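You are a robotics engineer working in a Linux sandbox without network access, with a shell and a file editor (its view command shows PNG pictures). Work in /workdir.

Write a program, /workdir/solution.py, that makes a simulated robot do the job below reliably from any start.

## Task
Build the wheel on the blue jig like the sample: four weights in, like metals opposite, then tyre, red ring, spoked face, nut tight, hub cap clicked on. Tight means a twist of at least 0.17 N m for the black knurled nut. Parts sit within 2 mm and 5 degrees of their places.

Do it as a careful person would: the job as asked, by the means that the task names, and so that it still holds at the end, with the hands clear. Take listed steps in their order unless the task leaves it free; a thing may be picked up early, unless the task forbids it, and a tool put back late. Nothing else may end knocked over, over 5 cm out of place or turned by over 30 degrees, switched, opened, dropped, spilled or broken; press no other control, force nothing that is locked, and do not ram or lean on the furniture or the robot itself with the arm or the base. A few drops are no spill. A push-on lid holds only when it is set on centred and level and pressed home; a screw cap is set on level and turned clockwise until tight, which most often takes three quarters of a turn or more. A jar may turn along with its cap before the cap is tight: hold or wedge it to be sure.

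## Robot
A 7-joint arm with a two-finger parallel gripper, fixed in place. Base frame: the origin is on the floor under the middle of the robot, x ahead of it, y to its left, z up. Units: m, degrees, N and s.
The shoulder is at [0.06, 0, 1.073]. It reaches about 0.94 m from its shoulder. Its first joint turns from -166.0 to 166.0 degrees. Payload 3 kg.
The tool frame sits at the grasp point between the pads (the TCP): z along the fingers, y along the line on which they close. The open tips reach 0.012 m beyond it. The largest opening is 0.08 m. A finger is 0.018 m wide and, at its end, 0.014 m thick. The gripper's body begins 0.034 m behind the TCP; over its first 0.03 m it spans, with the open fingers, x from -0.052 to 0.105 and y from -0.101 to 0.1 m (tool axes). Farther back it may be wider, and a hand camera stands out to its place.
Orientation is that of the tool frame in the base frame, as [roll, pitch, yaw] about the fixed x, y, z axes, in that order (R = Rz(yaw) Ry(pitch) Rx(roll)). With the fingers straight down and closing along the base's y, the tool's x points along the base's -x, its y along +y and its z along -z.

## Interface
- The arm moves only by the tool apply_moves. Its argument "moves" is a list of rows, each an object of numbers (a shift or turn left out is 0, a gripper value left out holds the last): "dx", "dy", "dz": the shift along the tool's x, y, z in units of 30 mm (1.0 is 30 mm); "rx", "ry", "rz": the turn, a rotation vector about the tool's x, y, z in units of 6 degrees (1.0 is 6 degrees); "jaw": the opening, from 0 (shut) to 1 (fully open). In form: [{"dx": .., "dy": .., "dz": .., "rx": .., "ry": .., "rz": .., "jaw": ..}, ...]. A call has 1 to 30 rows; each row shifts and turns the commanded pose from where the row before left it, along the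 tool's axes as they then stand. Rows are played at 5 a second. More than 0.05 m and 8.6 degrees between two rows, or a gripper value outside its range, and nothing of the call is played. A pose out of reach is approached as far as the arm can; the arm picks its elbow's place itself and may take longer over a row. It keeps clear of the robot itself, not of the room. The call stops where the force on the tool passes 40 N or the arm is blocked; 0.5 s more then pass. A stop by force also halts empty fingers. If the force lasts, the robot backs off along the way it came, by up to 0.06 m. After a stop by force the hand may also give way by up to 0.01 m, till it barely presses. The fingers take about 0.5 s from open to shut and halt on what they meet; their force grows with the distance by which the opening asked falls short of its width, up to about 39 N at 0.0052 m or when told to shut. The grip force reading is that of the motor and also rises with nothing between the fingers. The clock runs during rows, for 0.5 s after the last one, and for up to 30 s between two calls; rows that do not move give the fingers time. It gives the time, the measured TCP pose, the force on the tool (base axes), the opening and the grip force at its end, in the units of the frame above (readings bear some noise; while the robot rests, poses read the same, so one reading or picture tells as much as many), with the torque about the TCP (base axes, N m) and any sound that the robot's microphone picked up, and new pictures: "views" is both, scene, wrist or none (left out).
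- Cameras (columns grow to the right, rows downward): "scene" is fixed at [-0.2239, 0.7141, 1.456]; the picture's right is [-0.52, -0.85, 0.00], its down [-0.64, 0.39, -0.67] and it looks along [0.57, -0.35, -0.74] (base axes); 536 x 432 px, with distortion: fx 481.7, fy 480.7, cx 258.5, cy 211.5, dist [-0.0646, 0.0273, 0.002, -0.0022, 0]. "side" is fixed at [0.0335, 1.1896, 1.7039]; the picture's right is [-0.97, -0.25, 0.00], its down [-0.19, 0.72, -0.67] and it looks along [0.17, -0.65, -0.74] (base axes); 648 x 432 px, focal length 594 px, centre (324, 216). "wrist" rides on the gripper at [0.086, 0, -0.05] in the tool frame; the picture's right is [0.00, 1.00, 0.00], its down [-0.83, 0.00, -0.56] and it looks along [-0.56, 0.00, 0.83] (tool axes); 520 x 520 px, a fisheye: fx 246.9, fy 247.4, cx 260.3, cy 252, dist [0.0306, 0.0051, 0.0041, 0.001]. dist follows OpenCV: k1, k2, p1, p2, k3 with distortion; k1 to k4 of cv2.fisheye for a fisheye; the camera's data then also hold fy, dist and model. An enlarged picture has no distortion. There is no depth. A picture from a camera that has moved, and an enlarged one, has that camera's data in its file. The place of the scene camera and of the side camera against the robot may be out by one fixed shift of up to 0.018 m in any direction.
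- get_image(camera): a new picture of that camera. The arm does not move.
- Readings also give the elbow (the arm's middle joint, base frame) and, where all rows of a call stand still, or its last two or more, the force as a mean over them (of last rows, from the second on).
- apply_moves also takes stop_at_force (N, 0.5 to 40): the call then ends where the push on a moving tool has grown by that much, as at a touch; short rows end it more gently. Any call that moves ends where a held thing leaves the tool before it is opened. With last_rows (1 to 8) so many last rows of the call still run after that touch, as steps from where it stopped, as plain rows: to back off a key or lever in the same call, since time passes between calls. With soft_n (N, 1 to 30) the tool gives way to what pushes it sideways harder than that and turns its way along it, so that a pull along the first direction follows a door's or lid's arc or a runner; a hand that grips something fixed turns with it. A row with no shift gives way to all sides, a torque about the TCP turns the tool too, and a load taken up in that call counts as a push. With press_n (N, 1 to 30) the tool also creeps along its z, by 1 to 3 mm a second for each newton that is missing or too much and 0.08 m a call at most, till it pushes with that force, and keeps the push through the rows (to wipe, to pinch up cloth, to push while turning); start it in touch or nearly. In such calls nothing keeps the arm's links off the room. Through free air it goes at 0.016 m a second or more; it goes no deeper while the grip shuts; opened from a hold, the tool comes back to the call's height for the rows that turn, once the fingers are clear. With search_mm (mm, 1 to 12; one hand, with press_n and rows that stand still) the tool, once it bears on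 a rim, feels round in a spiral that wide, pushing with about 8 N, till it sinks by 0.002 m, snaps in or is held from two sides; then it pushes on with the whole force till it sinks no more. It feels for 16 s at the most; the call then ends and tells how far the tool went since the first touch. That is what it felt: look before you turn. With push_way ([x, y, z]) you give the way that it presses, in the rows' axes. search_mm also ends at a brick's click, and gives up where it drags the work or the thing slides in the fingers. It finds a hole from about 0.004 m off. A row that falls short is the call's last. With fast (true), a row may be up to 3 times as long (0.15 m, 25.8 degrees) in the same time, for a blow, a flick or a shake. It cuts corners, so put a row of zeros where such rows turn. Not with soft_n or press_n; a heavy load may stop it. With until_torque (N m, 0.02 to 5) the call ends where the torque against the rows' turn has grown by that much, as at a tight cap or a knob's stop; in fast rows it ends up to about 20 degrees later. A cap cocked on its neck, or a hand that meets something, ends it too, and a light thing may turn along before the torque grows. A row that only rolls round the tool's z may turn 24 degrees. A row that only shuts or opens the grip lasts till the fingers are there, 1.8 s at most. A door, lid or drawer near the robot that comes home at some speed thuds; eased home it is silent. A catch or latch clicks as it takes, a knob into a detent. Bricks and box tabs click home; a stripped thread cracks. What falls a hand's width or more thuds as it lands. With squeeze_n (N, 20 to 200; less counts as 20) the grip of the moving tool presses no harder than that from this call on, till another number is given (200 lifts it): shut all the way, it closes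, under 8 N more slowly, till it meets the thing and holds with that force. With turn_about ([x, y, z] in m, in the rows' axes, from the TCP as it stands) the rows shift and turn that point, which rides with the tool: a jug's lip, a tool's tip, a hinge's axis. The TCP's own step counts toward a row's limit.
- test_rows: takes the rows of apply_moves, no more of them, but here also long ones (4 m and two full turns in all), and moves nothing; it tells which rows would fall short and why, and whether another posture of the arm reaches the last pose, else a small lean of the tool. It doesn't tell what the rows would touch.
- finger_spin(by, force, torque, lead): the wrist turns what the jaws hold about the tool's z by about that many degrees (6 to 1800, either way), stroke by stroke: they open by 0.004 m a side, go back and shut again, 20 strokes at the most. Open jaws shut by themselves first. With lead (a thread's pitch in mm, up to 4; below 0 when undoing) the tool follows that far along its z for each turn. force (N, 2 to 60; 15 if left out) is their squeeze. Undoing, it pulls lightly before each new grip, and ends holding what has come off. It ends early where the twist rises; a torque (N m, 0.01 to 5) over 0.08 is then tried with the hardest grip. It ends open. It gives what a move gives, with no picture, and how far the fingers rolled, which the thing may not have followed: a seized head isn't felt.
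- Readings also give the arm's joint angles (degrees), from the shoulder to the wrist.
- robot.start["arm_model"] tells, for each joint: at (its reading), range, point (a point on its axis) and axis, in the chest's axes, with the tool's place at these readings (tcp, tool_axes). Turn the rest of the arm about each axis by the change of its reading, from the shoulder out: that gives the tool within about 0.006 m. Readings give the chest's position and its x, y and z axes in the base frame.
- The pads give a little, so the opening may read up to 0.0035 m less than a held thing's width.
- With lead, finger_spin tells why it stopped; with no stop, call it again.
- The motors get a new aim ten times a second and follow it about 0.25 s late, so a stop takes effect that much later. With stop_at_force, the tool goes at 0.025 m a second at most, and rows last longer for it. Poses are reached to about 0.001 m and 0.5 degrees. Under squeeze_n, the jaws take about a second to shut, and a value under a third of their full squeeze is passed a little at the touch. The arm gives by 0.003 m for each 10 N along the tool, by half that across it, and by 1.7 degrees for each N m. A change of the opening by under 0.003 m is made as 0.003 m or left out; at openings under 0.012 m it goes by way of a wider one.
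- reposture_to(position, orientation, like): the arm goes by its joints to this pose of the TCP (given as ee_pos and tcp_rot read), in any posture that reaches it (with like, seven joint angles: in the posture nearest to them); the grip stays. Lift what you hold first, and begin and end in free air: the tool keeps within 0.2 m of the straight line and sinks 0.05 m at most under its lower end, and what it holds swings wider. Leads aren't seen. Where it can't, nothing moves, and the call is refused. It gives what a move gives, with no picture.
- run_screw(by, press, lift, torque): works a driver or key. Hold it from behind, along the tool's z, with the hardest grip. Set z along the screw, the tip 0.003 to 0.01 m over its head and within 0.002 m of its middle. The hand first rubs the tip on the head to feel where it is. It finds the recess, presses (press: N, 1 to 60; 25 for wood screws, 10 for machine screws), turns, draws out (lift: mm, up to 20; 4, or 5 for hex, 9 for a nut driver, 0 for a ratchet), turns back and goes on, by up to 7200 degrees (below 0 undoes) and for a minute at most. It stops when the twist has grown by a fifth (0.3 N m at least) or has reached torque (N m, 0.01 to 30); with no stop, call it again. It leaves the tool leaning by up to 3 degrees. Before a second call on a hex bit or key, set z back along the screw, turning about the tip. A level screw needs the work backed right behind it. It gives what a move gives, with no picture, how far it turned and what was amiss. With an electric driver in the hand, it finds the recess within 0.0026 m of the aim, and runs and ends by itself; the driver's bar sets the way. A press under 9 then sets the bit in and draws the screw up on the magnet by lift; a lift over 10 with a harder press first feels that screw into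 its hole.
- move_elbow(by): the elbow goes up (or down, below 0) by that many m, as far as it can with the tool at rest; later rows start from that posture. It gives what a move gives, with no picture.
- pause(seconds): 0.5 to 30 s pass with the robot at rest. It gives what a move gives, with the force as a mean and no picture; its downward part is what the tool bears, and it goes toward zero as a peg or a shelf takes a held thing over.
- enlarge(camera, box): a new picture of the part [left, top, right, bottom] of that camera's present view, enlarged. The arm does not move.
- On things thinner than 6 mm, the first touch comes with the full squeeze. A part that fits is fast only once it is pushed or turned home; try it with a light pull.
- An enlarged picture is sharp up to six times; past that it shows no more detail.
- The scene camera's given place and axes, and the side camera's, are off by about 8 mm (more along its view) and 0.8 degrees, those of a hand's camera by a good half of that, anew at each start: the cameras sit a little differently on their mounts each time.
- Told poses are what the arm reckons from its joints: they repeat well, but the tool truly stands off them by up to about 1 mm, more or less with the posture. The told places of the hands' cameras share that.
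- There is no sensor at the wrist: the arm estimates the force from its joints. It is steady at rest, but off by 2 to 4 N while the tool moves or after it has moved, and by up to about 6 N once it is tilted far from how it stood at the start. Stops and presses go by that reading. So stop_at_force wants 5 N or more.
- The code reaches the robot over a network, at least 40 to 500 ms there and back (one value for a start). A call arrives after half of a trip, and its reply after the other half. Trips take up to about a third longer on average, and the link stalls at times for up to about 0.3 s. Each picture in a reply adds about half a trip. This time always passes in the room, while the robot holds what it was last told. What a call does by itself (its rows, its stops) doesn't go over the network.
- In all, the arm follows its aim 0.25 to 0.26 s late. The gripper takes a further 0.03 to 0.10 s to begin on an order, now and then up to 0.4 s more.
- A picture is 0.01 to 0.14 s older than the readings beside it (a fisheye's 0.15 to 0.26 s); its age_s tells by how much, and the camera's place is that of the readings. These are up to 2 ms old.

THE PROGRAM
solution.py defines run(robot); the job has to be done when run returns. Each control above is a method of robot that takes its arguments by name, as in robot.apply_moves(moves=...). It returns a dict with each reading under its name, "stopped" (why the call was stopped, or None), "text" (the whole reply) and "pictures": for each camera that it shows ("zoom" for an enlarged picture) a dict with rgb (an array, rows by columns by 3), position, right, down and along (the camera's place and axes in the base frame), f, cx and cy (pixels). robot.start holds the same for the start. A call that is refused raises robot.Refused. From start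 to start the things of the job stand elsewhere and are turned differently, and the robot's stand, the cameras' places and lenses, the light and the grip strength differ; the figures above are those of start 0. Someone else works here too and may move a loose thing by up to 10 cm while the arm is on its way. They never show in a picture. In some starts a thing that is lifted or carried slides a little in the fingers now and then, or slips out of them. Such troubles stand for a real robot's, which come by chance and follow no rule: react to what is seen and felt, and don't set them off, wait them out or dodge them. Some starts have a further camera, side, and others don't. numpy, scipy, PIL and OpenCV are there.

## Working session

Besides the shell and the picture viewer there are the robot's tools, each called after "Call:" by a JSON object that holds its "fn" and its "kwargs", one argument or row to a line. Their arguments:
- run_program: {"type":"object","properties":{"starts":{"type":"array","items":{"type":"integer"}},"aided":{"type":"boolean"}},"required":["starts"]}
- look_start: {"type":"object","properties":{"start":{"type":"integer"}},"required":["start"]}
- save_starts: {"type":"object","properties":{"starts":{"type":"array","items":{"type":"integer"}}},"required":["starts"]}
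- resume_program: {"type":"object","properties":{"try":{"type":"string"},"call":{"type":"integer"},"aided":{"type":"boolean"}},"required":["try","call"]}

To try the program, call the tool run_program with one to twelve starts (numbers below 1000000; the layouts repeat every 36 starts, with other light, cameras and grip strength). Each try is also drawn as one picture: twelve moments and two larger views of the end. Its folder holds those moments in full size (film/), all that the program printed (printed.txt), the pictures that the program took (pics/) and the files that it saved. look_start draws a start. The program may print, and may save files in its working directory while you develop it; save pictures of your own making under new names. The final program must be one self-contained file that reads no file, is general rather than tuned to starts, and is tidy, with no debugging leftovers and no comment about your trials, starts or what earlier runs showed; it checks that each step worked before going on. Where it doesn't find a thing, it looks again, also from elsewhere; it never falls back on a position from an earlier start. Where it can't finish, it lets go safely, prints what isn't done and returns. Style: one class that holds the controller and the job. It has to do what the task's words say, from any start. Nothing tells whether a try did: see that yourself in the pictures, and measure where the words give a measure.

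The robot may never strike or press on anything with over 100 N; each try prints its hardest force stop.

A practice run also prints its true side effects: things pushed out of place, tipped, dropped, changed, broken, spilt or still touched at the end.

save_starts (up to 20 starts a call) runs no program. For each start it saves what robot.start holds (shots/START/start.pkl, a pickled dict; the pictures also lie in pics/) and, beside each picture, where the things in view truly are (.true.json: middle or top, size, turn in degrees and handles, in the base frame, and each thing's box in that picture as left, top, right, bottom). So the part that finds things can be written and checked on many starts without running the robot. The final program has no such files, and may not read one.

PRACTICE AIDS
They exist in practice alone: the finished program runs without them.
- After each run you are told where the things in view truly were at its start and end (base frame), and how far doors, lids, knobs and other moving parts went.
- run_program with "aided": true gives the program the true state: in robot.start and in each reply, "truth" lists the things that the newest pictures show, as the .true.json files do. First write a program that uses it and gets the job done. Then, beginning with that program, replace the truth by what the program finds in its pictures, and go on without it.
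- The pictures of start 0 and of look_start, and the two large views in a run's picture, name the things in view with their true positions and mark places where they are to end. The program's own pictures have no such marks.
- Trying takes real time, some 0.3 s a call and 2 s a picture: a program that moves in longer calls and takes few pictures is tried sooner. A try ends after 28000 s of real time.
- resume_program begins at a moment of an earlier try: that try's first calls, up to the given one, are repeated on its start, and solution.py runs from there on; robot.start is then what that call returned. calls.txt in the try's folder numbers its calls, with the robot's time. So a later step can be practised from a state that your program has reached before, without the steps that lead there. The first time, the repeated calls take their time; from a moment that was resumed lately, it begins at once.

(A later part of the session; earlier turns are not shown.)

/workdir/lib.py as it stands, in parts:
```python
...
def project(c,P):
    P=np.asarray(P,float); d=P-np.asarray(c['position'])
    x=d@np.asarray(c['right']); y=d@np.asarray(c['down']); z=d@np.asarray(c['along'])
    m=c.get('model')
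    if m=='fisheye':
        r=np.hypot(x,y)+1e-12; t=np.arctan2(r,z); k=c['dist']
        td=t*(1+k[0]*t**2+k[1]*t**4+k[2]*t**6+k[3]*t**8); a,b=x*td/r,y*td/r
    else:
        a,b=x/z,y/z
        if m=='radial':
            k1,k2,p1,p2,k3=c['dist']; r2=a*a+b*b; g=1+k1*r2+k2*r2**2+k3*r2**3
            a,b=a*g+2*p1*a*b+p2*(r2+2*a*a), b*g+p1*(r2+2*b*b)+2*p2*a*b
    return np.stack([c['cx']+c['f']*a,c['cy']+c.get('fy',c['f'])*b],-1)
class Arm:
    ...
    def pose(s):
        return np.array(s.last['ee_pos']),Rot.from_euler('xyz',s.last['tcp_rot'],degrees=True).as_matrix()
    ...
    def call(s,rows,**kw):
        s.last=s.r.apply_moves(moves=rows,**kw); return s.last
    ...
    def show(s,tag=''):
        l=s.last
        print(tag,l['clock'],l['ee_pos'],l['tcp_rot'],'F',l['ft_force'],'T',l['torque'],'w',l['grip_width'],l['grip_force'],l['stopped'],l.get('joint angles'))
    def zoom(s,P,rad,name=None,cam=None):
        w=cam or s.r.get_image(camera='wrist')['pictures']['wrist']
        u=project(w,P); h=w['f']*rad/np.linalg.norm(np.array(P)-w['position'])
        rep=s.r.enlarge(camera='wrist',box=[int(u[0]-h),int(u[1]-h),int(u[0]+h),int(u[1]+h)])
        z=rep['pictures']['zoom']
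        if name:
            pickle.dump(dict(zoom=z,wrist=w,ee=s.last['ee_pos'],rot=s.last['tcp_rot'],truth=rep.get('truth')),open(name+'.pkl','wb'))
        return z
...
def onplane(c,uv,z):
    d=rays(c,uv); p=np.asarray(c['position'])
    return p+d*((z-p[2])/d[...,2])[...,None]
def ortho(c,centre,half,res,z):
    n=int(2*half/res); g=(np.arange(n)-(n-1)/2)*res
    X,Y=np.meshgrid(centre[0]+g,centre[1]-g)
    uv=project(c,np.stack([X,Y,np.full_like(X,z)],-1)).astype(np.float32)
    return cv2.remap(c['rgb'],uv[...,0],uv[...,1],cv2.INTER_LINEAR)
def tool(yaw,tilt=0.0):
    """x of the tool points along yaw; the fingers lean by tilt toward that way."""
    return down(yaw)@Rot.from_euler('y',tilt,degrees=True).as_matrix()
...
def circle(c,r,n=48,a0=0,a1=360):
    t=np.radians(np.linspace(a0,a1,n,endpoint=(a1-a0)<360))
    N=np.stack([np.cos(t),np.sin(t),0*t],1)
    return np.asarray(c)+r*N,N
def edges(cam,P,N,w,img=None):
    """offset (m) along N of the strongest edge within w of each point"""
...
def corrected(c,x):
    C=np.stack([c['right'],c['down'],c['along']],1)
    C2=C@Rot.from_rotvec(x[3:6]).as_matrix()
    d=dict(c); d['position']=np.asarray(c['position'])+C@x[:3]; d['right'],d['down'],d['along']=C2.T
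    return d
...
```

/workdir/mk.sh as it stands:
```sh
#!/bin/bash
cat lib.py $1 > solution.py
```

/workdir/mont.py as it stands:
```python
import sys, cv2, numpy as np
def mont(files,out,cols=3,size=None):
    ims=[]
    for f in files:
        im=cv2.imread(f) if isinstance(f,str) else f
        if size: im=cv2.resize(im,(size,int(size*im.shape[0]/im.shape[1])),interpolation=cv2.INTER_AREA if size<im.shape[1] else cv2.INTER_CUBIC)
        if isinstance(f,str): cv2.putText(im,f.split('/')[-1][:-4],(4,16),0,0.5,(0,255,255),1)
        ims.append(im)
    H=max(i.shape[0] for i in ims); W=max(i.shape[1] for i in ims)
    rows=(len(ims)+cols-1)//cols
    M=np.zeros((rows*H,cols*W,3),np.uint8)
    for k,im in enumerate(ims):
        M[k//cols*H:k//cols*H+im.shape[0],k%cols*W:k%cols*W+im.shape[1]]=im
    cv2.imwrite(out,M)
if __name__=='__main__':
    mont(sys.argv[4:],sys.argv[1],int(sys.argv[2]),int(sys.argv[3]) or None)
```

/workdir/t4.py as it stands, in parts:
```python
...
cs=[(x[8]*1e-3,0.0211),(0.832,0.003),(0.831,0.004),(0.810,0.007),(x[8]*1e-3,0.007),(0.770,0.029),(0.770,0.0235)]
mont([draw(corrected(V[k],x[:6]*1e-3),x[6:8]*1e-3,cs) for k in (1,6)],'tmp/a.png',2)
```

```bash
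cd /workdir; R=$(ls -d runs/*|tail -1); echo $R; cut -c1-200 $R/printed.txt | head -30;  cut -c1-200 $R/printed.txt | tail -25
```

```text
runs/005_start4
[64.35899417569472, 5.720890242296514, 0.0, 122.41261158294316, 0.0, 51.86649817476032, -177.25765168277547]
rep 6.9 [0.3004, 0.5002, 1.0002] [-180.0, 0.1, 61.5] F [0.4, -1.1, 0.4] T [0.15, -0.06, 0.05] w 0.0799 0.0 None [59.6, 5.9, 4.9, 122.2, -0.6, 52.1, -176.8]
bar0 9.5 [0.3665, 0.5689, 0.9599] [179.9, -20.0, 61.9] F [3.6, -2.1, 0.7] T [0.21, 0.46, 0.22] w 0.0799 0.0 None [60.4, 17.1, 1.3, 120.3, -1.0, 22.6, -179.5]
   want [0.3674 0.5688 0.9597]
bar1 12.6 [0.3867, 0.6034, 0.8519] [-179.8, -20.3, 61.4] F [2.4, -1.7, 0.2] T [0.22, 0.36, 0.1] w 0.0799 0.2 None [60.9, 34.6, 0.7, 111.1, -0.8, 13.9, -179.4]
   want [0.3861 0.6035 0.8517]
bar2 15.6 [0.3951, 0.6198, 0.8545] [180.0, 0.0, 61.5] F [1.0, -2.8, 0.6] T [0.44, 0.18, -0.02] w 0.0799 0.1 None [60.4, 42.1, 1.5, 89.1, -1.3, 48.8, -179.2]
   want [0.395 0.62  0.855]
bar3 18.5 [0.3569, 0.55, 0.8605] [-180.0, 0.0, 61.5] F [1.7, -1.0, 0.1] T [0.09, 0.25, 0.07] w 0.0799 0.1 None [59.0, 29.4, 2.7, 110.6, -2.0, 40.1, -178.6]
   want [0.357  0.5496 0.86  ]
bar4 21.4 [0.3417, 0.6484, 0.8593] [-179.9, 0.1, 61.9] F [2.2, -2.8, 0.6] T [0.29, 0.29, -0.05] w 0.0799 0.1 None [63.8, 42.2, 3.3, 88.2, -2.7, 49.8, -173.9]
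   want [0.3422 0.6485 0.86  ]
bar5 24.4 [0.4475, 0.5915, 0.8607] [179.7, 0.2, 61.6] F [2.0, -2.7, 0.0] T [0.36, 0.28, -0.01] w 0.0799 0.1 None [56.0, 42.1, 1.0, 88.0, -1.3, 50.1, -184.0]
   want [0.4478 0.5915 0.86  ]
bar6 29.1 [0.3957, 0.6202, 0.8605] [-180.0, 0.4, -28.2] F [1.9, -1.6, 0.5] T [0.18, 0.3, 0.01] w 0.0799 0.0 None [73.1, 42.7, -14.2, 88.6, 13.0, 50.3, -97.6]
   want [0.395 0.62  0.86 ]
bar7 33.9 [0.3946, 0.62, 0.8602] [-179.6, 0.1, -118.7] F [0.5, -0.4, 0.5] T [0.02, 0.2, 0.0] w 0.0799 0.0 None [86.0, 46.4, -30.3, 88.1, 26.7, 52.8, -14.1]
   want [0.395 0.62  0.86 ]
bar8 36.9 [0.3949, 0.6195, 0.9598] [179.8, -0.1, -118.2] F [2.4, -0.6, 1.3] T [0.12, 0.4, 0.02] w 0.0799 0.0 None [88.5, 38.9, -34.8, 85.9, 24.0, 62.8, -13.3]
   want [0.395 0.62  0.96 ]
bar9 40.3 [0.4295, 0.6838, 0.8669] [-180.0, -8.0, -118.2] F [1.3, -1.1, 1.2] T [0.15, 0.16, 0.01] w 0.0799 0.1 None [68.6, 75.1, -25.0, 28.2, 23.9, 87.2, -4.8]
   want [0.4374 0.6985 0.8452]
bar10 45.1 [0.3948, 0.62, 0.8603] [-179.9, 0.2, 151.3] F [3.0, -1.5, 0.5] T [0.13, 0.35, 0.1] w 0.0799 0.0 None [91.2, 49.2, -37.6, 87.3, 33.9, 55.3, 72.2]
   want [0.395 0.62  0.86 ]
bar11 50.0 [0.3852, 0.6016, 0.8565] [179.8, 19.9, -118.4] F [2.4, -2.1, -0.7] T [0.24, 0.24, 0.1] w 0.0799 0.1 None [77.9, 35.2, -15.3, 110.4, 25.5, 16.8, -18.1]
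   want [0.3852 0.6019 0.8564]
knobbly0 55.5 [0.3042, 0.6066, 0.8371] [-180.0, -0.4, -111.7] F [1.9, -1.5, 0.5] T [0.18, 0.23, 0.01] w 0.0799 0.0 None [85.4, 37.9, -19.0, 102.4, 17.2, 42.9, -10.8]
   want [0.3044 0.6077 0.838 ]
knobbly1 59.2 [0.2639, 0.5079, 0.8326] [179.9, 15.0, -112.1] F [2.4, -3.2, 0.1] T [0.29, 0.29, 0.17] w 0.0799 0.1 None [84.2, 22.2, -12.3, 136.2, 24.7, 7.8, -18.6]
   want [0.2639 0.5071 0.8327]
   want [0.5042 0.5952 0.8616]
(0, 0.0002, 0) [0. 0. 0.] [0. 0. 0.] [2.7, -1.5, -1.3]
(0, 0.0002, 0) [0.1 1.1 0.1] [0. 0. 0.] [2.2, -0.6, 0.0]
(0, 0.0002, 0) [-0.   1.   0.1] [0. 0. 0.] [2.3, -0.6, 0.0]
(0, 0.0002, 0) [-0.   1.   0.1] [0. 0. 0.] [2.3, -0.6, 0.0]
(0, 0.0002, 0) [-0.   1.   0.1] [0. 0. 0.] [2.2, -0.6, 0.0]
(0, 0.0002, 0) [-0.   1.   0.1] [0. 0. 0.] [2.2, -0.6, 0.0]
(0, 0.0002, 0) [-0.   2.1  0.1] [0. 0. 0.] [3.1, -0.7, 0.4]
(0, 0.0002, 0) [-0.1  2.1  0.1] [0. 0. 0.] [3.1, -0.6, 0.4]
(0, -0.0002, 0) [-0.1  2.1  0.1] [0. 0. 0.] [3.0, -0.7, 0.3]
(0, -0.0002, 0) [-0.1  2.1  0.1] [0. 0. 0.] [3.0, -0.7, 0.4]
(0, -0.0002, 0) [ 0.2  0.9 -0.1] [0. 0. 0.] [2.3, -1.1, 1.8]
(0, -0.0002, 0) [0.2 0.9 0. ] [0. 0. 0.] [2.2, -1.1, 1.8]
(0, -0.0002, 0) [0.2 0.9 0. ] [0. 0. 0.] [2.2, -1.1, 1.7]
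(0, -0.0002, 0) [0.2 0.9 0. ] [0. 0. 0.] [2.3, -1.1, 1.7]
(0, -0.0002, 0) [ 0.2  0.9 -0.1] [0. 0. 0.] [2.2, -1.1, 1.8]
(0, -0.0002, 0) [ 0.4  0.2 -0.1] [0. 0. 0.] [1.5, -2.5, 1.9]
(0.0002, 0, 0) [ 0.4  0.3 -0. ] [0. 0. 0.] [1.5, -2.5, 1.9]
(0.0002, 0, 0) [ 0.4  0.3 -0. ] [0. 0. 0.] [1.5, -2.4, 1.9]
(0.0002, 0, 0) [ 0.4  0.3 -0.1] [0. 0. 0.] [1.6, -2.5, 1.8]
(0.0002, 0, 0) [ 0.4  0.3 -0. ] [0. 0. 0.] [1.6, -2.5, 1.8]
(0.0002, 0, 0) [ 1.   0.2 -0.1] [0. 0. 0.] [2.1, -2.1, -1.4]
(0.0002, 0, 0) [ 1.1  0.2 -0. ] [0. 0. 0.] [2.0, -2.1, -1.5]
 144.6 [0.3501, 0.549, 0.949] [179.9, 0.1, -126.7] F [2.1, -2.1, -1.4] T [0.32, 0.37, -0.06] w 0.0 25.6 None [84.5, 21.9, -24.0, 109.9, 11.5, 50.4, 1.3]
 146.9 [0.3501, 0.549, 0.949] [179.9, 0.1, -126.7] F [2.0, -2.2, -1.4] T [0.32, 0.37, -0.06] w 0.0239 0.1 None [84.5, 21.9, -24.0, 109.9, 11.5, 50.4, 1.3]
```

```bash
cd /workdir; cat > t5.py <<'EOF'
from lib import *
from mont import mont
np.set_printoptions(suppress=True,precision=3,linewidth=200)
V=[pickle.load(open(f'runs/005_start4/bar{i}.pkl','rb'))['zoom'] for i in range(12)]
def vote(c,ctr,z):
    res=0.0002; o=ortho(c,ctr,0.036,res,z).astype(np.float32); o=cv2.GaussianBlur(o,(0,0),1)
    g=np.sqrt((cv2.Sobel(o,-1,1,0)**2+cv2.Sobel(o,-1,0,1)**2).sum(2)); g=np.minimum(g,40)
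    K=np.zeros((241,241),np.float32)
    for j in range(4): cv2.circle(K,(int(120+78*np.cos(j*np.pi/2)),int(120+78*np.sin(j*np.pi/2))),31,1,2)
    m=cv2.matchTemplate(g,K,cv2.TM_CCOEFF_NORMED); y,x=np.unravel_index(m.argmax(),m.shape)
    n=o.shape[0]
    return np.array([ctr[0]+(x+120-(n-1)/2)*res,ctr[1]-(y+120-(n-1)/2)*res,z]),m.max()
obs=[]
for k,c in enumerate(V):
    ctr,sc=vote(c,[0.395,0.62],0.796)
    x=np.r_[ctr[:2]*1e3,15.6,6.2]
    for w in (0.001,0.0005):
        Q=[];F=[]
        for j in range(4):
            cc=np.r_[x[:2]*1e-3,0.796]+x[2]*1e-3*np.array([np.cos(j*np.pi/2),np.sin(j*np.pi/2),0])
            P,N=circle(cc,x[3]*1e-3); o,g=edges(c,P,N,w)
            Q+=list((P+o[:,None]*N)[g>0.3]); F+=[j]*int((g>0.3).sum())
        Q=np.array(Q);F=np.array(F)
        s=least_squares(lambda x:np.linalg.norm(Q[:,:2]*1e3-x[:2]-x[2]*np.stack([np.cos(F*np.pi/2),np.sin(F*np.pi/2)],1),axis=1)-x[3],x,loss='cauchy',f_scale=0.08); x=s.x
    print(k,sc,x,np.median(np.abs(s.fun)))
    for q,f,e in zip(project(c,Q),F,s.fun):
        if abs(e)<0.2: obs.append((k,f,*q))
obs=np.array(obs)
def res(x):
    r=[]
    for k,c in enumerate(V):
        c2=corrected(c,x[:6]*1e-3); m=obs[:,0]==k; f=obs[m,1]
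        Q=onplane(c2,obs[m,2:],(x[8]+x[14+3*k])*1e-3)*1e3
        an=f*np.pi/2+x[9]*1e-2
        ctr=x[6:8]+x[12+3*k:14+3*k]+x[10]*np.stack([np.cos(an),np.sin(an)],1)
        r.append((np.linalg.norm(Q[:,:2]-ctr,axis=1)-x[11])/0.2)
    r.append(x[12:]/0.2)
    return np.concatenate(r)
s=least_squares(res,[0,0,0,0,0,0,395,620,796,0,15.6,6.2]+[0]*36)
print(s.x[:12],np.median(np.abs(s.fun))*0.2); print(s.x[12:].reshape(-1,3))
J=s.jac; print(np.sqrt(np.diag(np.linalg.inv(J.T@J)))[:12])
x=s.x; np.save('tmp/cal4.npy',x[:6]*1e-3)
EOF
python3 t5.py
```

```text
0 0.2604493 [393.521 620.038  15.226   6.02 ] 0.04023253836081109
1 0.11602394 [395.315 623.351  14.661   5.786] 0.035663998996103174
2 0.119711 [395.396 624.296  14.509   5.712] 0.04313689923876041
3 0.13172448 [392.082 617.75   14.611   5.767] 0.04232606696042396
4 0.14526431 [390.54  625.889  15.1     5.764] 0.13764081358550584
5 0.13882552 [399.839 621.585  14.575   5.716] 0.047690755549135044
6 0.15228131 [398.152 620.101  14.615   5.746] 0.04235044102899099
7 0.12731233 [394.305 617.372  14.633   5.777] 0.042274591523310256
8 0.22643037 [395.278 620.473  15.252   6.041] 0.0433573236642939
9 0.14072637 [396.564 622.213  14.728   5.822] 0.04195399536704425
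10 0.124332376 [391.22  621.311  14.593   5.772] 0.047137884307235645
11 0.08584129 [392.803 615.546  14.95    5.993] 0.19748409612484252
[  1.927   1.086  -8.824   2.026  -4.917  -2.28  394.522 620.551 793.233   0.053  15.99    6.304] 0.05058976775691271
[[ 0.107  0.402 -0.118]
 [ 0.5    0.176 -0.382]
 [-0.156 -0.241 -0.429]
 [ 0.103 -0.373 -0.113]
 [-0.21   0.445  0.676]
 [-0.155 -0.143 -0.204]
 [-0.052  0.245 -0.267]
 [ 0.387  0.284 -0.031]
 [ 0.059 -0.056  0.109]
 [-0.179 -0.01  -0.086]
 [ 0.183  0.036 -0.229]
 [-0.586 -0.764  1.075]]
[0.183 0.295 0.423 0.812 1.117 1.383 0.062 0.066 0.412 0.163 0.022 0.009]
```

```bash
cd /workdir; cat > t6.py <<'EOF'
from lib import *
from mont import mont
import sys
np.set_printoptions(suppress=True,precision=3,linewidth=200)
cal=np.load('tmp/cal4.npy')
L=lambda n: corrected(pickle.load(open(f'runs/005_start4/{n}.pkl','rb'))['zoom'],cal)
def grad(c):
    im=cv2.GaussianBlur(np.log(c['rgb'].astype(np.float32)+12),(0,0),0.8)
    return np.minimum(np.sqrt((cv2.Sobel(im,-1,1,0)**2+cv2.Sobel(im,-1,0,1)**2).sum(2)),0.6)
def side(c,ctr,half,z0,z1,res=0.0001):
    d=np.asarray(c['position'])[:2]-ctr; d/=np.linalg.norm(d); t=np.array([-d[1],d[0]])
    r=np.arange(-half,half,res); z=np.arange(z1,z0,-res); Rr,Z=np.meshgrid(r,z)
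    P=np.stack([ctr[0]+Rr*t[0],ctr[1]+Rr*t[1],Z],-1); uv=project(c,P).astype(np.float32)
    return cv2.remap(c['rgb'],uv[...,0],uv[...,1],cv2.INTER_LINEAR)
def centre(c,ctr,z,r,w=0.002):
    x=np.r_[np.array(ctr)*1e3,r*1e3]
    for ww in (w,w/2,0.0004):
        P,N=circle(np.r_[x[:2]*1e-3,z],x[2]*1e-3,90); o,g=edges(c,P,N,ww); Q=(P+o[:,None]*N)[g>0][:,:2]*1e3
        s=least_squares(lambda x:np.linalg.norm(Q-x[:2],axis=1)-x[2],x,loss='cauchy',f_scale=0.08); x=s.x
    return x,np.median(np.abs(s.fun))
def hough(cs,ctrs,rmax,z0,z1):
    r=np.arange(0.002,rmax,0.0001); z=np.arange(z0,z1,0.0002); t=np.linspace(0,2*np.pi,120,endpoint=False)
    H=[]
    for c,ctr in zip(cs,ctrs):
        g=grad(c); Z,Rr,T=np.meshgrid(z,r,t,indexing='ij')
        uv=project(c,np.stack([ctr[0]+Rr*np.cos(T),ctr[1]+Rr*np.sin(T),Z],-1))
        H.append(map_coordinates(g,[uv[...,1],uv[...,0]],order=1).mean(2))
    H=np.array(H); H=np.exp(np.log(H+1e-3).mean(0))
    from scipy.ndimage import maximum_filter
    pk=np.argwhere((H==maximum_filter(H,(9,7))))
    pk=sorted(pk,key=lambda p:-H[tuple(p)])[:9]
    for p in pk: print('   r %.1f z %.1f  %.2f'%(r[p[1]]*1e3,z[p[0]]*1e3,H[tuple(p)]))
if __name__=='__main__':
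  for n,ctr,z,r,rm,z1 in [('knobbly',(0.282,0.552),0.786,0.0245,0.05,0.792),('red',(0.111,0.495),0.758,0.029,0.031,0.762),('spoked',(0.163,0.608),0.759,0.0185,0.027,0.763),('black',(0.392,0.463),0.763,0.0045,0.014,0.768),('yellow',(0.393,0.724),0.761,0.0087,0.012,0.765),('brass',(0.074,0.677),0.776,0.005,0.008,0.78)]:
    cs=[L(n+'0'),L(n+'1')]; ct=[]
    for c in cs:
        x,e=centre(c,ctr,z,r,0.0015); print(n,x,e); ct.append(x[:2]*1e-3)
    hough(cs,ct,rm,0.746,z1)
  ims=[]
  for n,ctr,h,z0,z1 in [('bar11',(0.394,0.6198),0.04,0.745,0.84),('sam0',(0.56,0.67),0.05,0.745,0.84),('red1',(0.111,0.495),0.032,0.735,0.775),('spoked1',(0.163,0.608),0.03,0.735,0.775),('black1',(0.392,0.463),0.02,0.74,0.775),('knobbly1',(0.282,0.552),0.05,0.72,0.81)]:
    ims.append(L(n)['rgb'][:,:,::-1])
  mont(ims,'tmp/a.png',3)
EOF
python3 t6.py
```

```text
knobbly [280.853 551.911  24.439] 0.13369397346039058
knobbly [281.741 550.977  24.141] 0.21827893304519463
   r 23.1 z 783.6  0.47
   r 24.6 z 785.4  0.41
   r 25.3 z 784.8  0.41
   r 23.0 z 786.2  0.39
   r 46.3 z 783.0  0.38
   r 18.1 z 780.0  0.38
   r 43.7 z 782.2  0.37
   r 43.2 z 784.0  0.37
   r 44.9 z 781.4  0.37
red [110.527 495.499  28.423] 0.03894942112391497
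red [110.757 494.039  28.559] 0.12480038891415823
   r 28.5 z 756.8  0.59
   r 20.7 z 756.6  0.56
   r 20.6 z 749.6  0.49
   r 20.5 z 761.2  0.40
   r 28.4 z 753.0  0.40
   r 29.4 z 754.6  0.38
   r 18.0 z 758.2  0.36
   r 20.4 z 746.4  0.35
   r 19.1 z 755.4  0.34
spoked [162.814 608.447  18.606] 0.030800165342133923
spoked [163.131 607.416  18.27 ] 0.20733535375825696
   r 4.2 z 757.6  0.59
   r 24.7 z 757.0  0.58
   r 9.8 z 757.4  0.54
   r 18.7 z 757.8  0.53
   r 24.0 z 757.8  0.49
   r 2.7 z 757.6  0.38
   r 2.2 z 759.2  0.38
   r 3.7 z 753.0  0.35
   r 9.9 z 762.8  0.35
black [392.132 463.735   4.308] 0.017261575923034567
black [391.606 462.641   5.262] 0.12050271277017321
   r 4.3 z 762.4  0.59
   r 6.9 z 762.0  0.53
   r 12.2 z 758.8  0.51
   r 4.3 z 763.6  0.46
   r 3.0 z 756.4  0.43
   r 4.5 z 749.2  0.42
   r 2.0 z 760.8  0.42
   r 7.0 z 759.2  0.41
   r 7.1 z 760.6  0.41
yellow [392.217 724.164   8.719] 0.09456978118151582
yellow [391.676 722.958   8.262] 0.029870425706776338
   r 9.9 z 759.0  0.51
   r 8.3 z 761.0  0.39
   r 9.9 z 750.8  0.36
   r 9.0 z 758.4  0.27
   r 11.6 z 757.2  0.22
   r 3.4 z 746.4  0.20
   r 7.1 z 746.8  0.19
   r 6.6 z 746.0  0.19
   r 6.0 z 746.0  0.19
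brass [ 73.998 676.635   4.9  ] 0.01574963748993774
brass [ 74.147 675.215   4.861] 0.023251482148099356
   r 4.9 z 776.0  0.59
   r 5.9 z 775.0  0.58
   r 6.0 z 751.6  0.37
   r 5.3 z 774.2  0.30
   r 7.9 z 779.6  0.25
   r 5.9 z 764.0  0.24
   r 6.8 z 780.0  0.24
   r 6.0 z 761.4  0.23
   r 7.9 z 765.4  0.23
```

View /workdir/tmp/a.png

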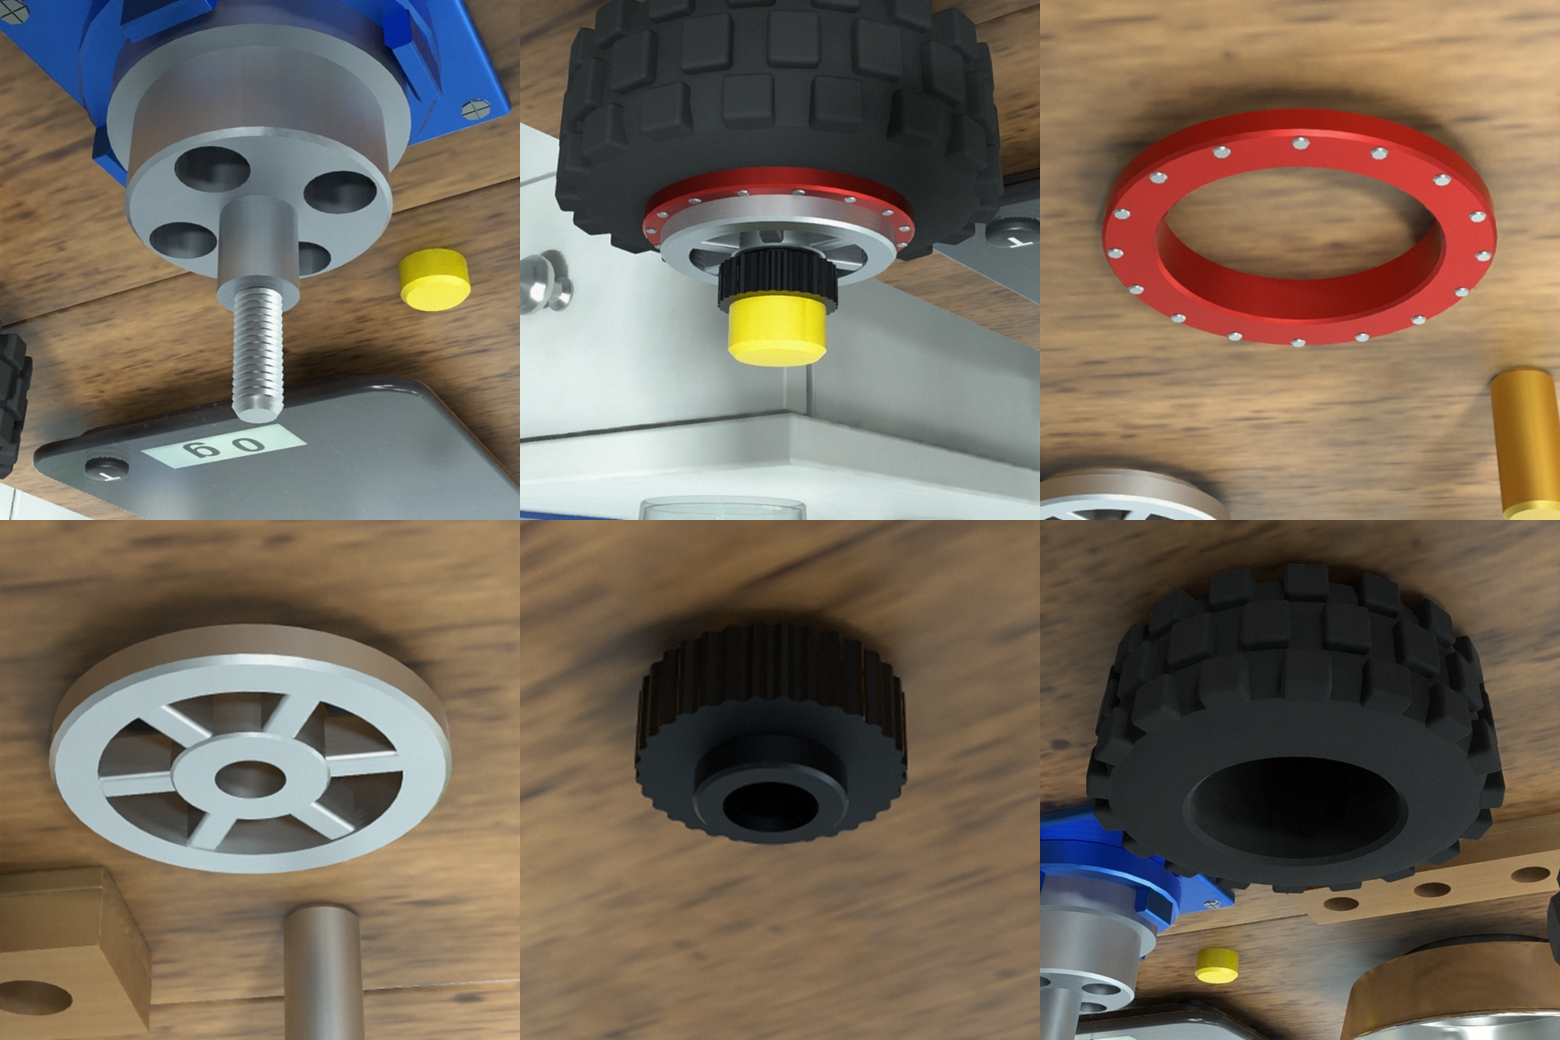

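```bash
cd /workdir; cat >> lib.py <<'EOF'
class Arm2(Arm):
    def __init__(s,robot):
        super().__init__(robot); s.cmd=s.pose()
    def go(s,p,R=None,jaw=None,step=0.045,still=0,ang=8.0,**kw):
        R=s.cmd[1] if R is None else R; p=np.array(p,float)
        rows=s.rows(p,R,step,ang,frm=s.cmd)+[{} for _ in range(still)]
        if jaw is not None: rows[0]['jaw']=jaw/0.08
        while len(rows)>30:
            s.call(rows[:20]); rows=rows[20:]
        r=s.call(rows,**kw)
        s.cmd=(p,R)
        if r['stopped'] or 'press_n' in kw or np.linalg.norm(s.pose()[0]-p)>0.004: s.cmd=s.pose()
        return r
    def by(s,d,**kw): return s.go(s.cmd[0]+d,**kw)
    def jaw(s,w,**kw): return s.call([dict(jaw=w/0.08),{},{}],**kw)
    def fine(s,p,R=None,tol=0.00035):
        R=s.cmd[1] if R is None else R; p=np.array(p,float)
        s.go(p,R,still=2)
        for i in range(8):
            e=p-s.pose()[0]
            if np.linalg.norm(e[:2])<tol: break
            s.go(s.cmd[0]+0.7*e,still=2)
        return i
    def snap(s,P,rad,name=None):
        p,R=s.pose(); a=np.radians(34.23); C=R@np.array([[0,1,0],[-np.cos(a),0,-np.sin(a)],[-np.sin(a),0,np.cos(a)]]).T
        w=dict(position=p+R@[0.0863,0,-0.0503],right=C[:,0],down=C[:,1],along=C[:,2],f=246.9,fy=247.4,cx=260.3,cy=252,dist=[0.0306,0.0051,0.0041,0.001],model='fisheye')
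        z=s.zoom(P,rad,name,w); return z
    def truth(s,*names):
        T=s.r.get_image(camera='wrist')['truth']
        for t in T:
            if any(n in t['name'] for n in names): print('     T',t['name'],t['centre'],t['yaw'],t['tilt'])
    def tx(s,tag=''):
        s.show(tag); ex=[l for l in s.last['text'].split('\n') if l.split(':')[0] not in ('clock','ee_pos','tcp_rot','ft_force','torque','grip_width','grip_force','joint angles','elbow','chest position','chest axes',"joints allow a turn about the tool's z of")]
        if ex: print('     >>',ex)
EOF
sed -i "s/l\['stopped'\],l.get('joint angles'))/l['stopped'],l.get('joint angles') if getattr(s,'vj',0) else '')/" lib.py
cat > e4.py <<'EOF'
Z=np.array([0,0,1.0])
def run(robot):
    a=Arm2(robot)
    T=robot.start['truth']
    th={t['name'].split()[0]:np.array(t['centre']) for t in T}
    W=[np.array(t['centre']) for t in T if 'wheel weight' in t['name']]
    off=np.array([-0.0005,0.0005,0])
    B=np.array([0.395,0.62,0.794])+off
    a.go([0.2,0.5,0.9],tool(-110),jaw=0.03)
    a.go([0.2,0.5,0.775],still=1); a.by(-0.025*Z,stop_at_force=6,step=0.003); a.tx('table')
    a.go([0.2,0.5,0.9])
    for k,(w,d,yaw) in enumerate(zip(W,[(1,0,0),(-1,0,0),(0,1,0),(0,-1,0)],[180,180,-90,-90])):
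        R=tool(-90 if k!=2 else 180)
        w=w+off
        a.go([w[0],w[1],0.87],R,jaw=0.028); a.fine([w[0],w[1],0.80]); a.fine([w[0],w[1],0.778])
        a.jaw(0,squeeze_n=20); a.tx('grip')
        a.go([w[0],w[1],0.87]); P=B+0.016*np.array(d)
        a.go([P[0],P[1],0.87],tool(yaw)); n=a.fine([P[0],P[1],0.827]); a.tx(f'above {n}')
        if k in(0,3): a.snap(P+0.01*Z,0.035)
        a.by(-0.013*Z,stop_at_force=6,step=0.002); a.tx('in')
        a.jaw(0.018); a.tx('open'); a.by(0.06*Z,still=1); a.truth('wheel weight')
    a.snap(B+0.01*Z,0.035)
    # tyre by its wall
    t=th['knobbly']+off; R=tool(-110); g=R[:,1]*0.0355
    a.go([*(t+g)[:2],0.88],R,jaw=0.045); a.fine([*(t+g)[:2],0.786]); a.jaw(0,squeeze_n=200); a.tx('tyre grip')
    a.go([*(t+g)[:2],0.90],step=0.02,still=2); a.tx('lift'); a.truth('tyre'); a.snap(np.r_[t[:2],0.89],0.06)
    a.go([*(B+g)[:2],0.90]); a.fine([*(B+g)[:2],0.835]); a.tx('above'); a.truth('tyre'); a.snap(B+0.03*Z,0.06)
    a.by(-0.022*Z,stop_at_force=8,step=0.002); a.tx('in'); a.truth('tyre')
    a.jaw(0.032); a.tx('open'); a.by(0.07*Z,still=1); a.truth('tyre','wheel weight'); a.snap(B+0.01*Z,0.06)
EOF
./mk.sh e4.py
```

```text
(no output)
```

Call:
{"fn": "run_program", "kwargs": {
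  "starts": [4],
  "aided": true
}}

```text
start 4: the program ran to its end; ended at 155 s after 113 calls; force stops 0; side effects: none; picture: runs/006_start4/film.png
truly, at the start (base frame, m): brass wheel weight middle [0.075, 0.557, 0.763], turned 88.0 degrees; brass wheel weight middle [0.074, 0.677, 0.763], turned 148.0 degrees; steel wheel weight middle [0.09, 0.636, 0.763], turned -91.0 degrees; steel wheel weight middle [0.162, 0.665, 0.763], turned -160.0 degrees; knobbly crawler tyre middle [0.282, 0.552, 0.768], turned -35.0 degrees; red bead ring middle [0.111, 0.495, 0.754], turned -74.0 degrees; spoked wheel face middle [0.163, 0.608, 0.754], turned 0.0 degrees; black knurled nut middle [0.392, 0.463, 0.757], turned -76.0 degrees; yellow hub cap middle [0.393, 0.724, 0.755], turned -176.0 degrees; fresh cell middle [0.041, 0.75, 0.759], turned 0.0 degrees; fresh cell middle [0.06, 0.75, 0.759], turned 0.0 degrees; fresh cell middle [0.079, 0.75, 0.759], turned 0.0 degrees; cell tray middle [0.07, 0.75, 0.759], turned 0.0 degrees; fresh cell middle [0.098, 0.75, 0.759], turned 0.0 degrees
truly, at the end (base frame, m): brass wheel weight middle [0.419, 0.622, 0.801], turned -132.0 degrees; brass wheel weight middle [0.38, 0.62, 0.794], turned 55.0 degrees; steel wheel weight middle [0.396, 0.636, 0.794], turned 0.0 degrees; steel wheel weight middle [0.395, 0.604, 0.794], turned -161.0 degrees; knobbly crawler tyre middle [0.394, 0.623, 0.818], turned -34.0 degrees; red bead ring middle [0.111, 0.495, 0.754], turned -74.0 degrees; spoked wheel face middle [0.163, 0.608, 0.754], turned 0.0 degrees; black knurled nut middle [0.392, 0.463, 0.757], turned -76.0 degrees; yellow hub cap middle [0.393, 0.724, 0.755], turned -176.0 degrees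; grey rim barrel middle [0.395, 0.62, 0.799], turned 0.0 degrees; wooden weight block middle [0.257, 0.658, 0.756], turned 0.0 degrees; steel parts dish middle [0.28, 0.785, 0.771], turned 0.0 degrees; finished sample wheel middle [0.56, 0.67, 0.788], turned 0.0 degrees; sample sign middle [0.56, 0.575, 0.763], turned 0.0 degrees; parts scale tare button middle [0.555, 0.784, 0.769], slid to -0.0 (shut 0.0, open 0.002); parts scale middle [0.5, 0.87, 0.759], turned 0.0 degrees
truly, parts that move: parts scale tare button slides from 0 (shut) to 2 (open) mm: -0 at the start, -0 to -0 on the way, -0 at the end
9, 0.62, 0.794] 58.0 0
     T steel wheel weight [0.395, 0.636, 0.794] -1.0 0
     T steel wheel weight [0.162, 0.665, 0.763] -160.0 0
grip 123.2 [0.1612, 0.6656, 0.7772] [180.0, -0.4, -90.2] F [2.4, -3.6, -0.7] T [0.39, 0.25, 0.16] w 0.0111 16.1 None 
     >> ['mean force: [2.48, -3.58, -0.64]']
above 3 131.5 [0.3944, 0.6047, 0.8267] [-180.0, -0.4, -90.2] F [2.4, -1.6, -1.1] T [0.26, 0.28, 0.05] w 0.0111 19.7 None 
     >> ['mean force: [2.32, -1.64, -0.99]']
in 133.8 [0.3943, 0.6048, 0.8137] [-180.0, -0.4, -90.2] F [1.6, -1.7, 0.7] T [0.1, 0.24, -0.02] w 0.0111 19.6 None 
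open 135.3 [0.3943, 0.6048, 0.8138] [-180.0, -0.4, -90.2] F [1.7, -1.6, 0.9] T [0.09, 0.24, -0.02] w 0.0181 0.2 None 
     >> ['mean force: [1.66, -1.56, 0.9]']
     T brass wheel weight [0.418, 0.62, 0.803] -1.0 47
     T brass wheel weight [0.379, 0.62, 0.794] 58.0 0
     T steel wheel weight [0.395, 0.636, 0.794] 0.0 0
     T steel wheel weight [0.395, 0.603, 0.794] -160.0 0
tyre grip 141.9 [0.2481, 0.5646, 0.7851] [-180.0, -0.3, -110.4] F [2.2, -2.8, -0.7] T [0.52, 0.24, -0.07] w 0.0239 32.6 None 
     >> ['mean force: [2.04, -2.89, -0.23]']
lift 144.2 [0.2483, 0.5654, 0.8988] [-180.0, -0.3, -110.4] F [2.5, -1.2, -0.7] T [0.19, 0.34, 0.07] w 0.0239 33.1 None 
     >> ['mean force: [2.46, -1.43, -0.43]']
     T knobbly crawler tyre [0.282, 0.553, 0.882] -34.0 0
above 148.4 [0.3608, 0.6327, 0.8342] [-179.9, -0.3, -110.3] F [1.4, -1.6, 2.5] T [0.29, 0.07, 0.0] w 0.0242 32.3 None 
     >> ['mean force: [1.74, -1.68, 7.14]']
     T knobbly crawler tyre [0.395, 0.62, 0.821] -34.0 6
in 150.9 [0.3619, 0.6338, 0.8326] [-179.3, -0.1, -110.4] F [3.6, -1.2, 2.8] T [0.01, 0.09, 0.04] w 0.0242 33.1 stopped in row 6: the force on the tool changed by as much as was asked; the commanded pose now lies on the row's line, as far along as the tool got 
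     >> ["stopped in row 6: the force on the tool changed by as much as was asked; the commanded pose now lies on the row's line, as far along as the tool got"]
     T knobbly crawler tyre [0.396, 0.622, 0.82] -34.0 6
open 153.2 [0.3615, 0.6325, 0.8316] [-179.8, -0.5, -110.3] F [1.5, -1.8, 1.3] T [0.19, 0.21, -0.01] w 0.0322 0.0 None 
     >> ['mean force: [2.46, -1.54, 1.84]']
     T brass wheel weight [0.419, 0.622, 0.801] -132.0 111
     T brass wheel weight [0.38, 0.62, 0.794] 55.0 0
     T steel wheel weight [0.396, 0.636, 0.794] 0.0 0
     T steel wheel weight [0.395, 0.604, 0.794] -161.0 0
     T knobbly crawler tyre [0.394, 0.623, 0.818] -34.0 12
```

```bash
cd /workdir; R=$(ls -d runs/*|tail -1); echo $R; cut -c1-250 $R/printed.txt; python3 mont.py tmp/a.png 3 0 $R/pics/*zoom.png; tail -2 $R/calls.txt
```

```text
runs/006_start4
table 6.0 [0.2, 0.5, 0.7617] [179.9, 0.0, -110.1] F [0.8, 0.5, -0.6] T [0.01, 0.1, 0.03] w 0.03 0.1 stopped in row 7: the force on the tool changed by as much as was asked; the commanded pose now lies on the row's line, as far along as the tool got 
     >> ["stopped in row 7: the force on the tool changed by as much as was asked; the commanded pose now lies on the row's line, as far along as the tool got"]
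grip 25.4 [0.0748, 0.5573, 0.7782] [-179.8, -0.1, -90.0] F [0.1, -1.1, 1.9] T [0.24, 0.1, 0.02] w 0.0111 19.6 None 
     >> ['mean force: [0.11, -1.11, 1.84]']
above 0 31.0 [0.4104, 0.6205, 0.8275] [179.7, 0.1, -179.7] F [1.2, -1.6, -0.1] T [0.16, 0.17, -0.02] w 0.0111 19.3 None 
     >> ['mean force: [1.69, -1.66, -0.64]']
in 33.2 [0.4104, 0.6211, 0.8227] [179.7, 0.1, -179.7] F [1.6, -1.4, 1.0] T [0.05, 0.27, 0.05] w 0.0111 18.7 stopped in row 6: the force on the tool changed by as much as was asked; the commanded pose now lies on the row's line, as far along as the to
     >> ["stopped in row 6: the force on the tool changed by as much as was asked; the commanded pose now lies on the row's line, as far along as the tool got"]
open 34.7 [0.4104, 0.6212, 0.8227] [179.7, 0.1, -179.7] F [1.6, -1.3, 0.7] T [0.06, 0.27, 0.04] w 0.0181 0.0 None 
     >> ['mean force: [1.63, -1.25, 0.7]']
     T brass wheel weight [0.417, 0.619, 0.803] -2.0 44
     T brass wheel weight [0.074, 0.677, 0.763] 148.0 0
     T steel wheel weight [0.09, 0.636, 0.763] -91.0 0
     T steel wheel weight [0.162, 0.665, 0.763] -160.0 0
grip 62.3 [0.0735, 0.6772, 0.7781] [179.8, -0.4, -90.3] F [1.5, -1.9, 0.7] T [0.25, 0.15, 0.04] w 0.0111 18.3 None 
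     >> ['mean force: [1.54, -1.91, 0.66]']
above 1 69.3 [0.3787, 0.6207, 0.8268] [-179.7, -0.1, 180.0] F [1.6, -2.5, 1.2] T [0.29, 0.29, 0.06] w 0.0111 18.6 None 
     >> ['mean force: [1.5, -2.4, 1.43]']
in 71.4 [0.379, 0.6203, 0.8142] [-179.7, -0.1, 180.0] F [1.9, -2.3, -1.8] T [0.17, 0.3, 0.04] w 0.0111 19.2 None 
open 72.7 [0.379, 0.6203, 0.8142] [-179.7, -0.1, 179.5] F [3.0, -2.2, -0.5] T [0.16, 0.52, 0.12] w 0.0181 0.1 None 
     >> ['mean force: [2.87, -2.22, -0.69]']
     T brass wheel weight [0.417, 0.619, 0.803] -2.0 44
     T brass wheel weight [0.379, 0.62, 0.794] 58.0 0
     T steel wheel weight [0.09, 0.636, 0.763] -91.0 0
     T steel wheel weight [0.162, 0.665, 0.763] -160.0 0
grip 95.4 [0.0896, 0.6363, 0.7781] [-179.7, 0.0, 179.5] F [1.8, 0.4, -0.1] T [0.02, 0.3, 0.03] w 0.0111 16.2 None 
     >> ['mean force: [1.77, 0.41, -0.16]']
above 2 103.8 [0.3945, 0.6364, 0.8276] [180.0, -0.3, -90.2] F [1.2, -3.2, 1.6] T [0.3, 0.21, 0.07] w 0.0111 19.3 None 
     >> ['mean force: [1.11, -2.78, 1.18]']
in 105.8 [0.3941, 0.6361, 0.8133] [180.0, -0.4, -90.2] F [3.0, -2.4, -0.8] T [0.41, 0.39, -0.03] w 0.0111 19.0 None 
open 107.3 [0.3941, 0.6361, 0.8135] [180.0, -0.3, -90.2] F [3.0, -2.4, -0.6] T [0.41, 0.38, -0.03] w 0.0181 0.0 None 
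     >> ['mean force: [2.99, -2.37, -0.66]']
     T brass wheel weight [0.417, 0.619, 0.803] -2.0 44
     T brass wheel weight [0.379, 0.62, 0.794] 58.0 0
     T steel wheel weight [0.395, 0.636, 0.794] -1.0 0
     T steel wheel weight [0.162, 0.665, 0.763] -160.0 0
grip 123.2 [0.1612, 0.6656, 0.7772] [180.0, -0.4, -90.2] F [2.4, -3.6, -0.7] T [0.39, 0.25, 0.16] w 0.0111 16.1 None 
     >> ['mean force: [2.48, -3.58, -0.64]']
above 3 131.5 [0.3944, 0.6047, 0.8267] [-180.0, -0.4, -90.2] F [2.4, -1.6, -1.1] T [0.26, 0.28, 0.05] w 0.0111 19.7 None 
     >> ['mean force: [2.32, -1.64, -0.99]']
in 133.8 [0.3943, 0.6048, 0.8137] [-180.0, -0.4, -90.2] F [1.6, -1.7, 0.7] T [0.1, 0.24, -0.02] w 0.0111 19.6 None 
open 135.3 [0.3943, 0.6048, 0.8138] [-180.0, -0.4, -90.2] F [1.7, -1.6, 0.9] T [0.09, 0.24, -0.02] w 0.0181 0.2 None 
     >> ['mean force: [1.66, -1.56, 0.9]']
     T brass wheel weight [0.418, 0.62, 0.803] -1.0 47
     T brass wheel weight [0.379, 0.62, 0.794] 58.0 0
     T steel wheel weight [0.395, 0.636, 0.794] 0.0 0
     T steel wheel weight [0.395, 0.603, 0.794] -160.0 0
tyre grip 141.9 [0.2481, 0.5646, 0.7851] [-180.0, -0.3, -110.4] F [2.2, -2.8, -0.7] T [0.52, 0.24, -0.07] w 0.0239 32.6 None 
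     >> ['mean force: [2.04, -2.89, -0.23]']
lift 144.2 [0.2483, 0.5654, 0.8988] [-180.0, -0.3, -110.4] F [2.5, -1.2, -0.7] T [0.19, 0.34, 0.07] w 0.0239 33.1 None 
     >> ['mean force: [2.46, -1.43, -0.43]']
     T knobbly crawler tyre [0.282, 0.553, 0.882] -34.0 0
above 148.4 [0.3608, 0.6327, 0.8342] [-179.9, -0.3, -110.3] F [1.4, -1.6, 2.5] T [0.29, 0.07, 0.0] w 0.0242 32.3 None 
     >> ['mean force: [1.74, -1.68, 7.14]']
     T knobbly crawler tyre [0.395, 0.62, 0.821] -34.0 6
in 150.9 [0.3619, 0.6338, 0.8326] [-179.3, -0.1, -110.4] F [3.6, -1.2, 2.8] T [0.01, 0.09, 0.04] w 0.0242 33.1 stopped in row 6: the force on the tool changed by as much as was asked; the commanded pose now lies on the row's line, as far along as the
     >> ["stopped in row 6: the force on the tool changed by as much as was asked; the commanded pose now lies on the row's line, as far along as the tool got"]
     T knobbly crawler tyre [0.396, 0.622, 0.82] -34.0 6
open 153.2 [0.3615, 0.6325, 0.8316] [-179.8, -0.5, -110.3] F [1.5, -1.8, 1.3] T [0.19, 0.21, -0.01] w 0.0322 0.0 None 
     >> ['mean force: [2.46, -1.54, 1.84]']
     T brass wheel weight [0.419, 0.622, 0.801] -132.0 111
     T brass wheel weight [0.38, 0.62, 0.794] 55.0 0
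     T steel wheel weight [0.396, 0.636, 0.794] 0.0 0
     T steel wheel weight [0.395, 0.604, 0.794] -161.0 0
     T knobbly crawler tyre [0.394, 0.623, 0.818] -34.0 12
112 154.7 s get_image
113 155.0 s enlarge
```

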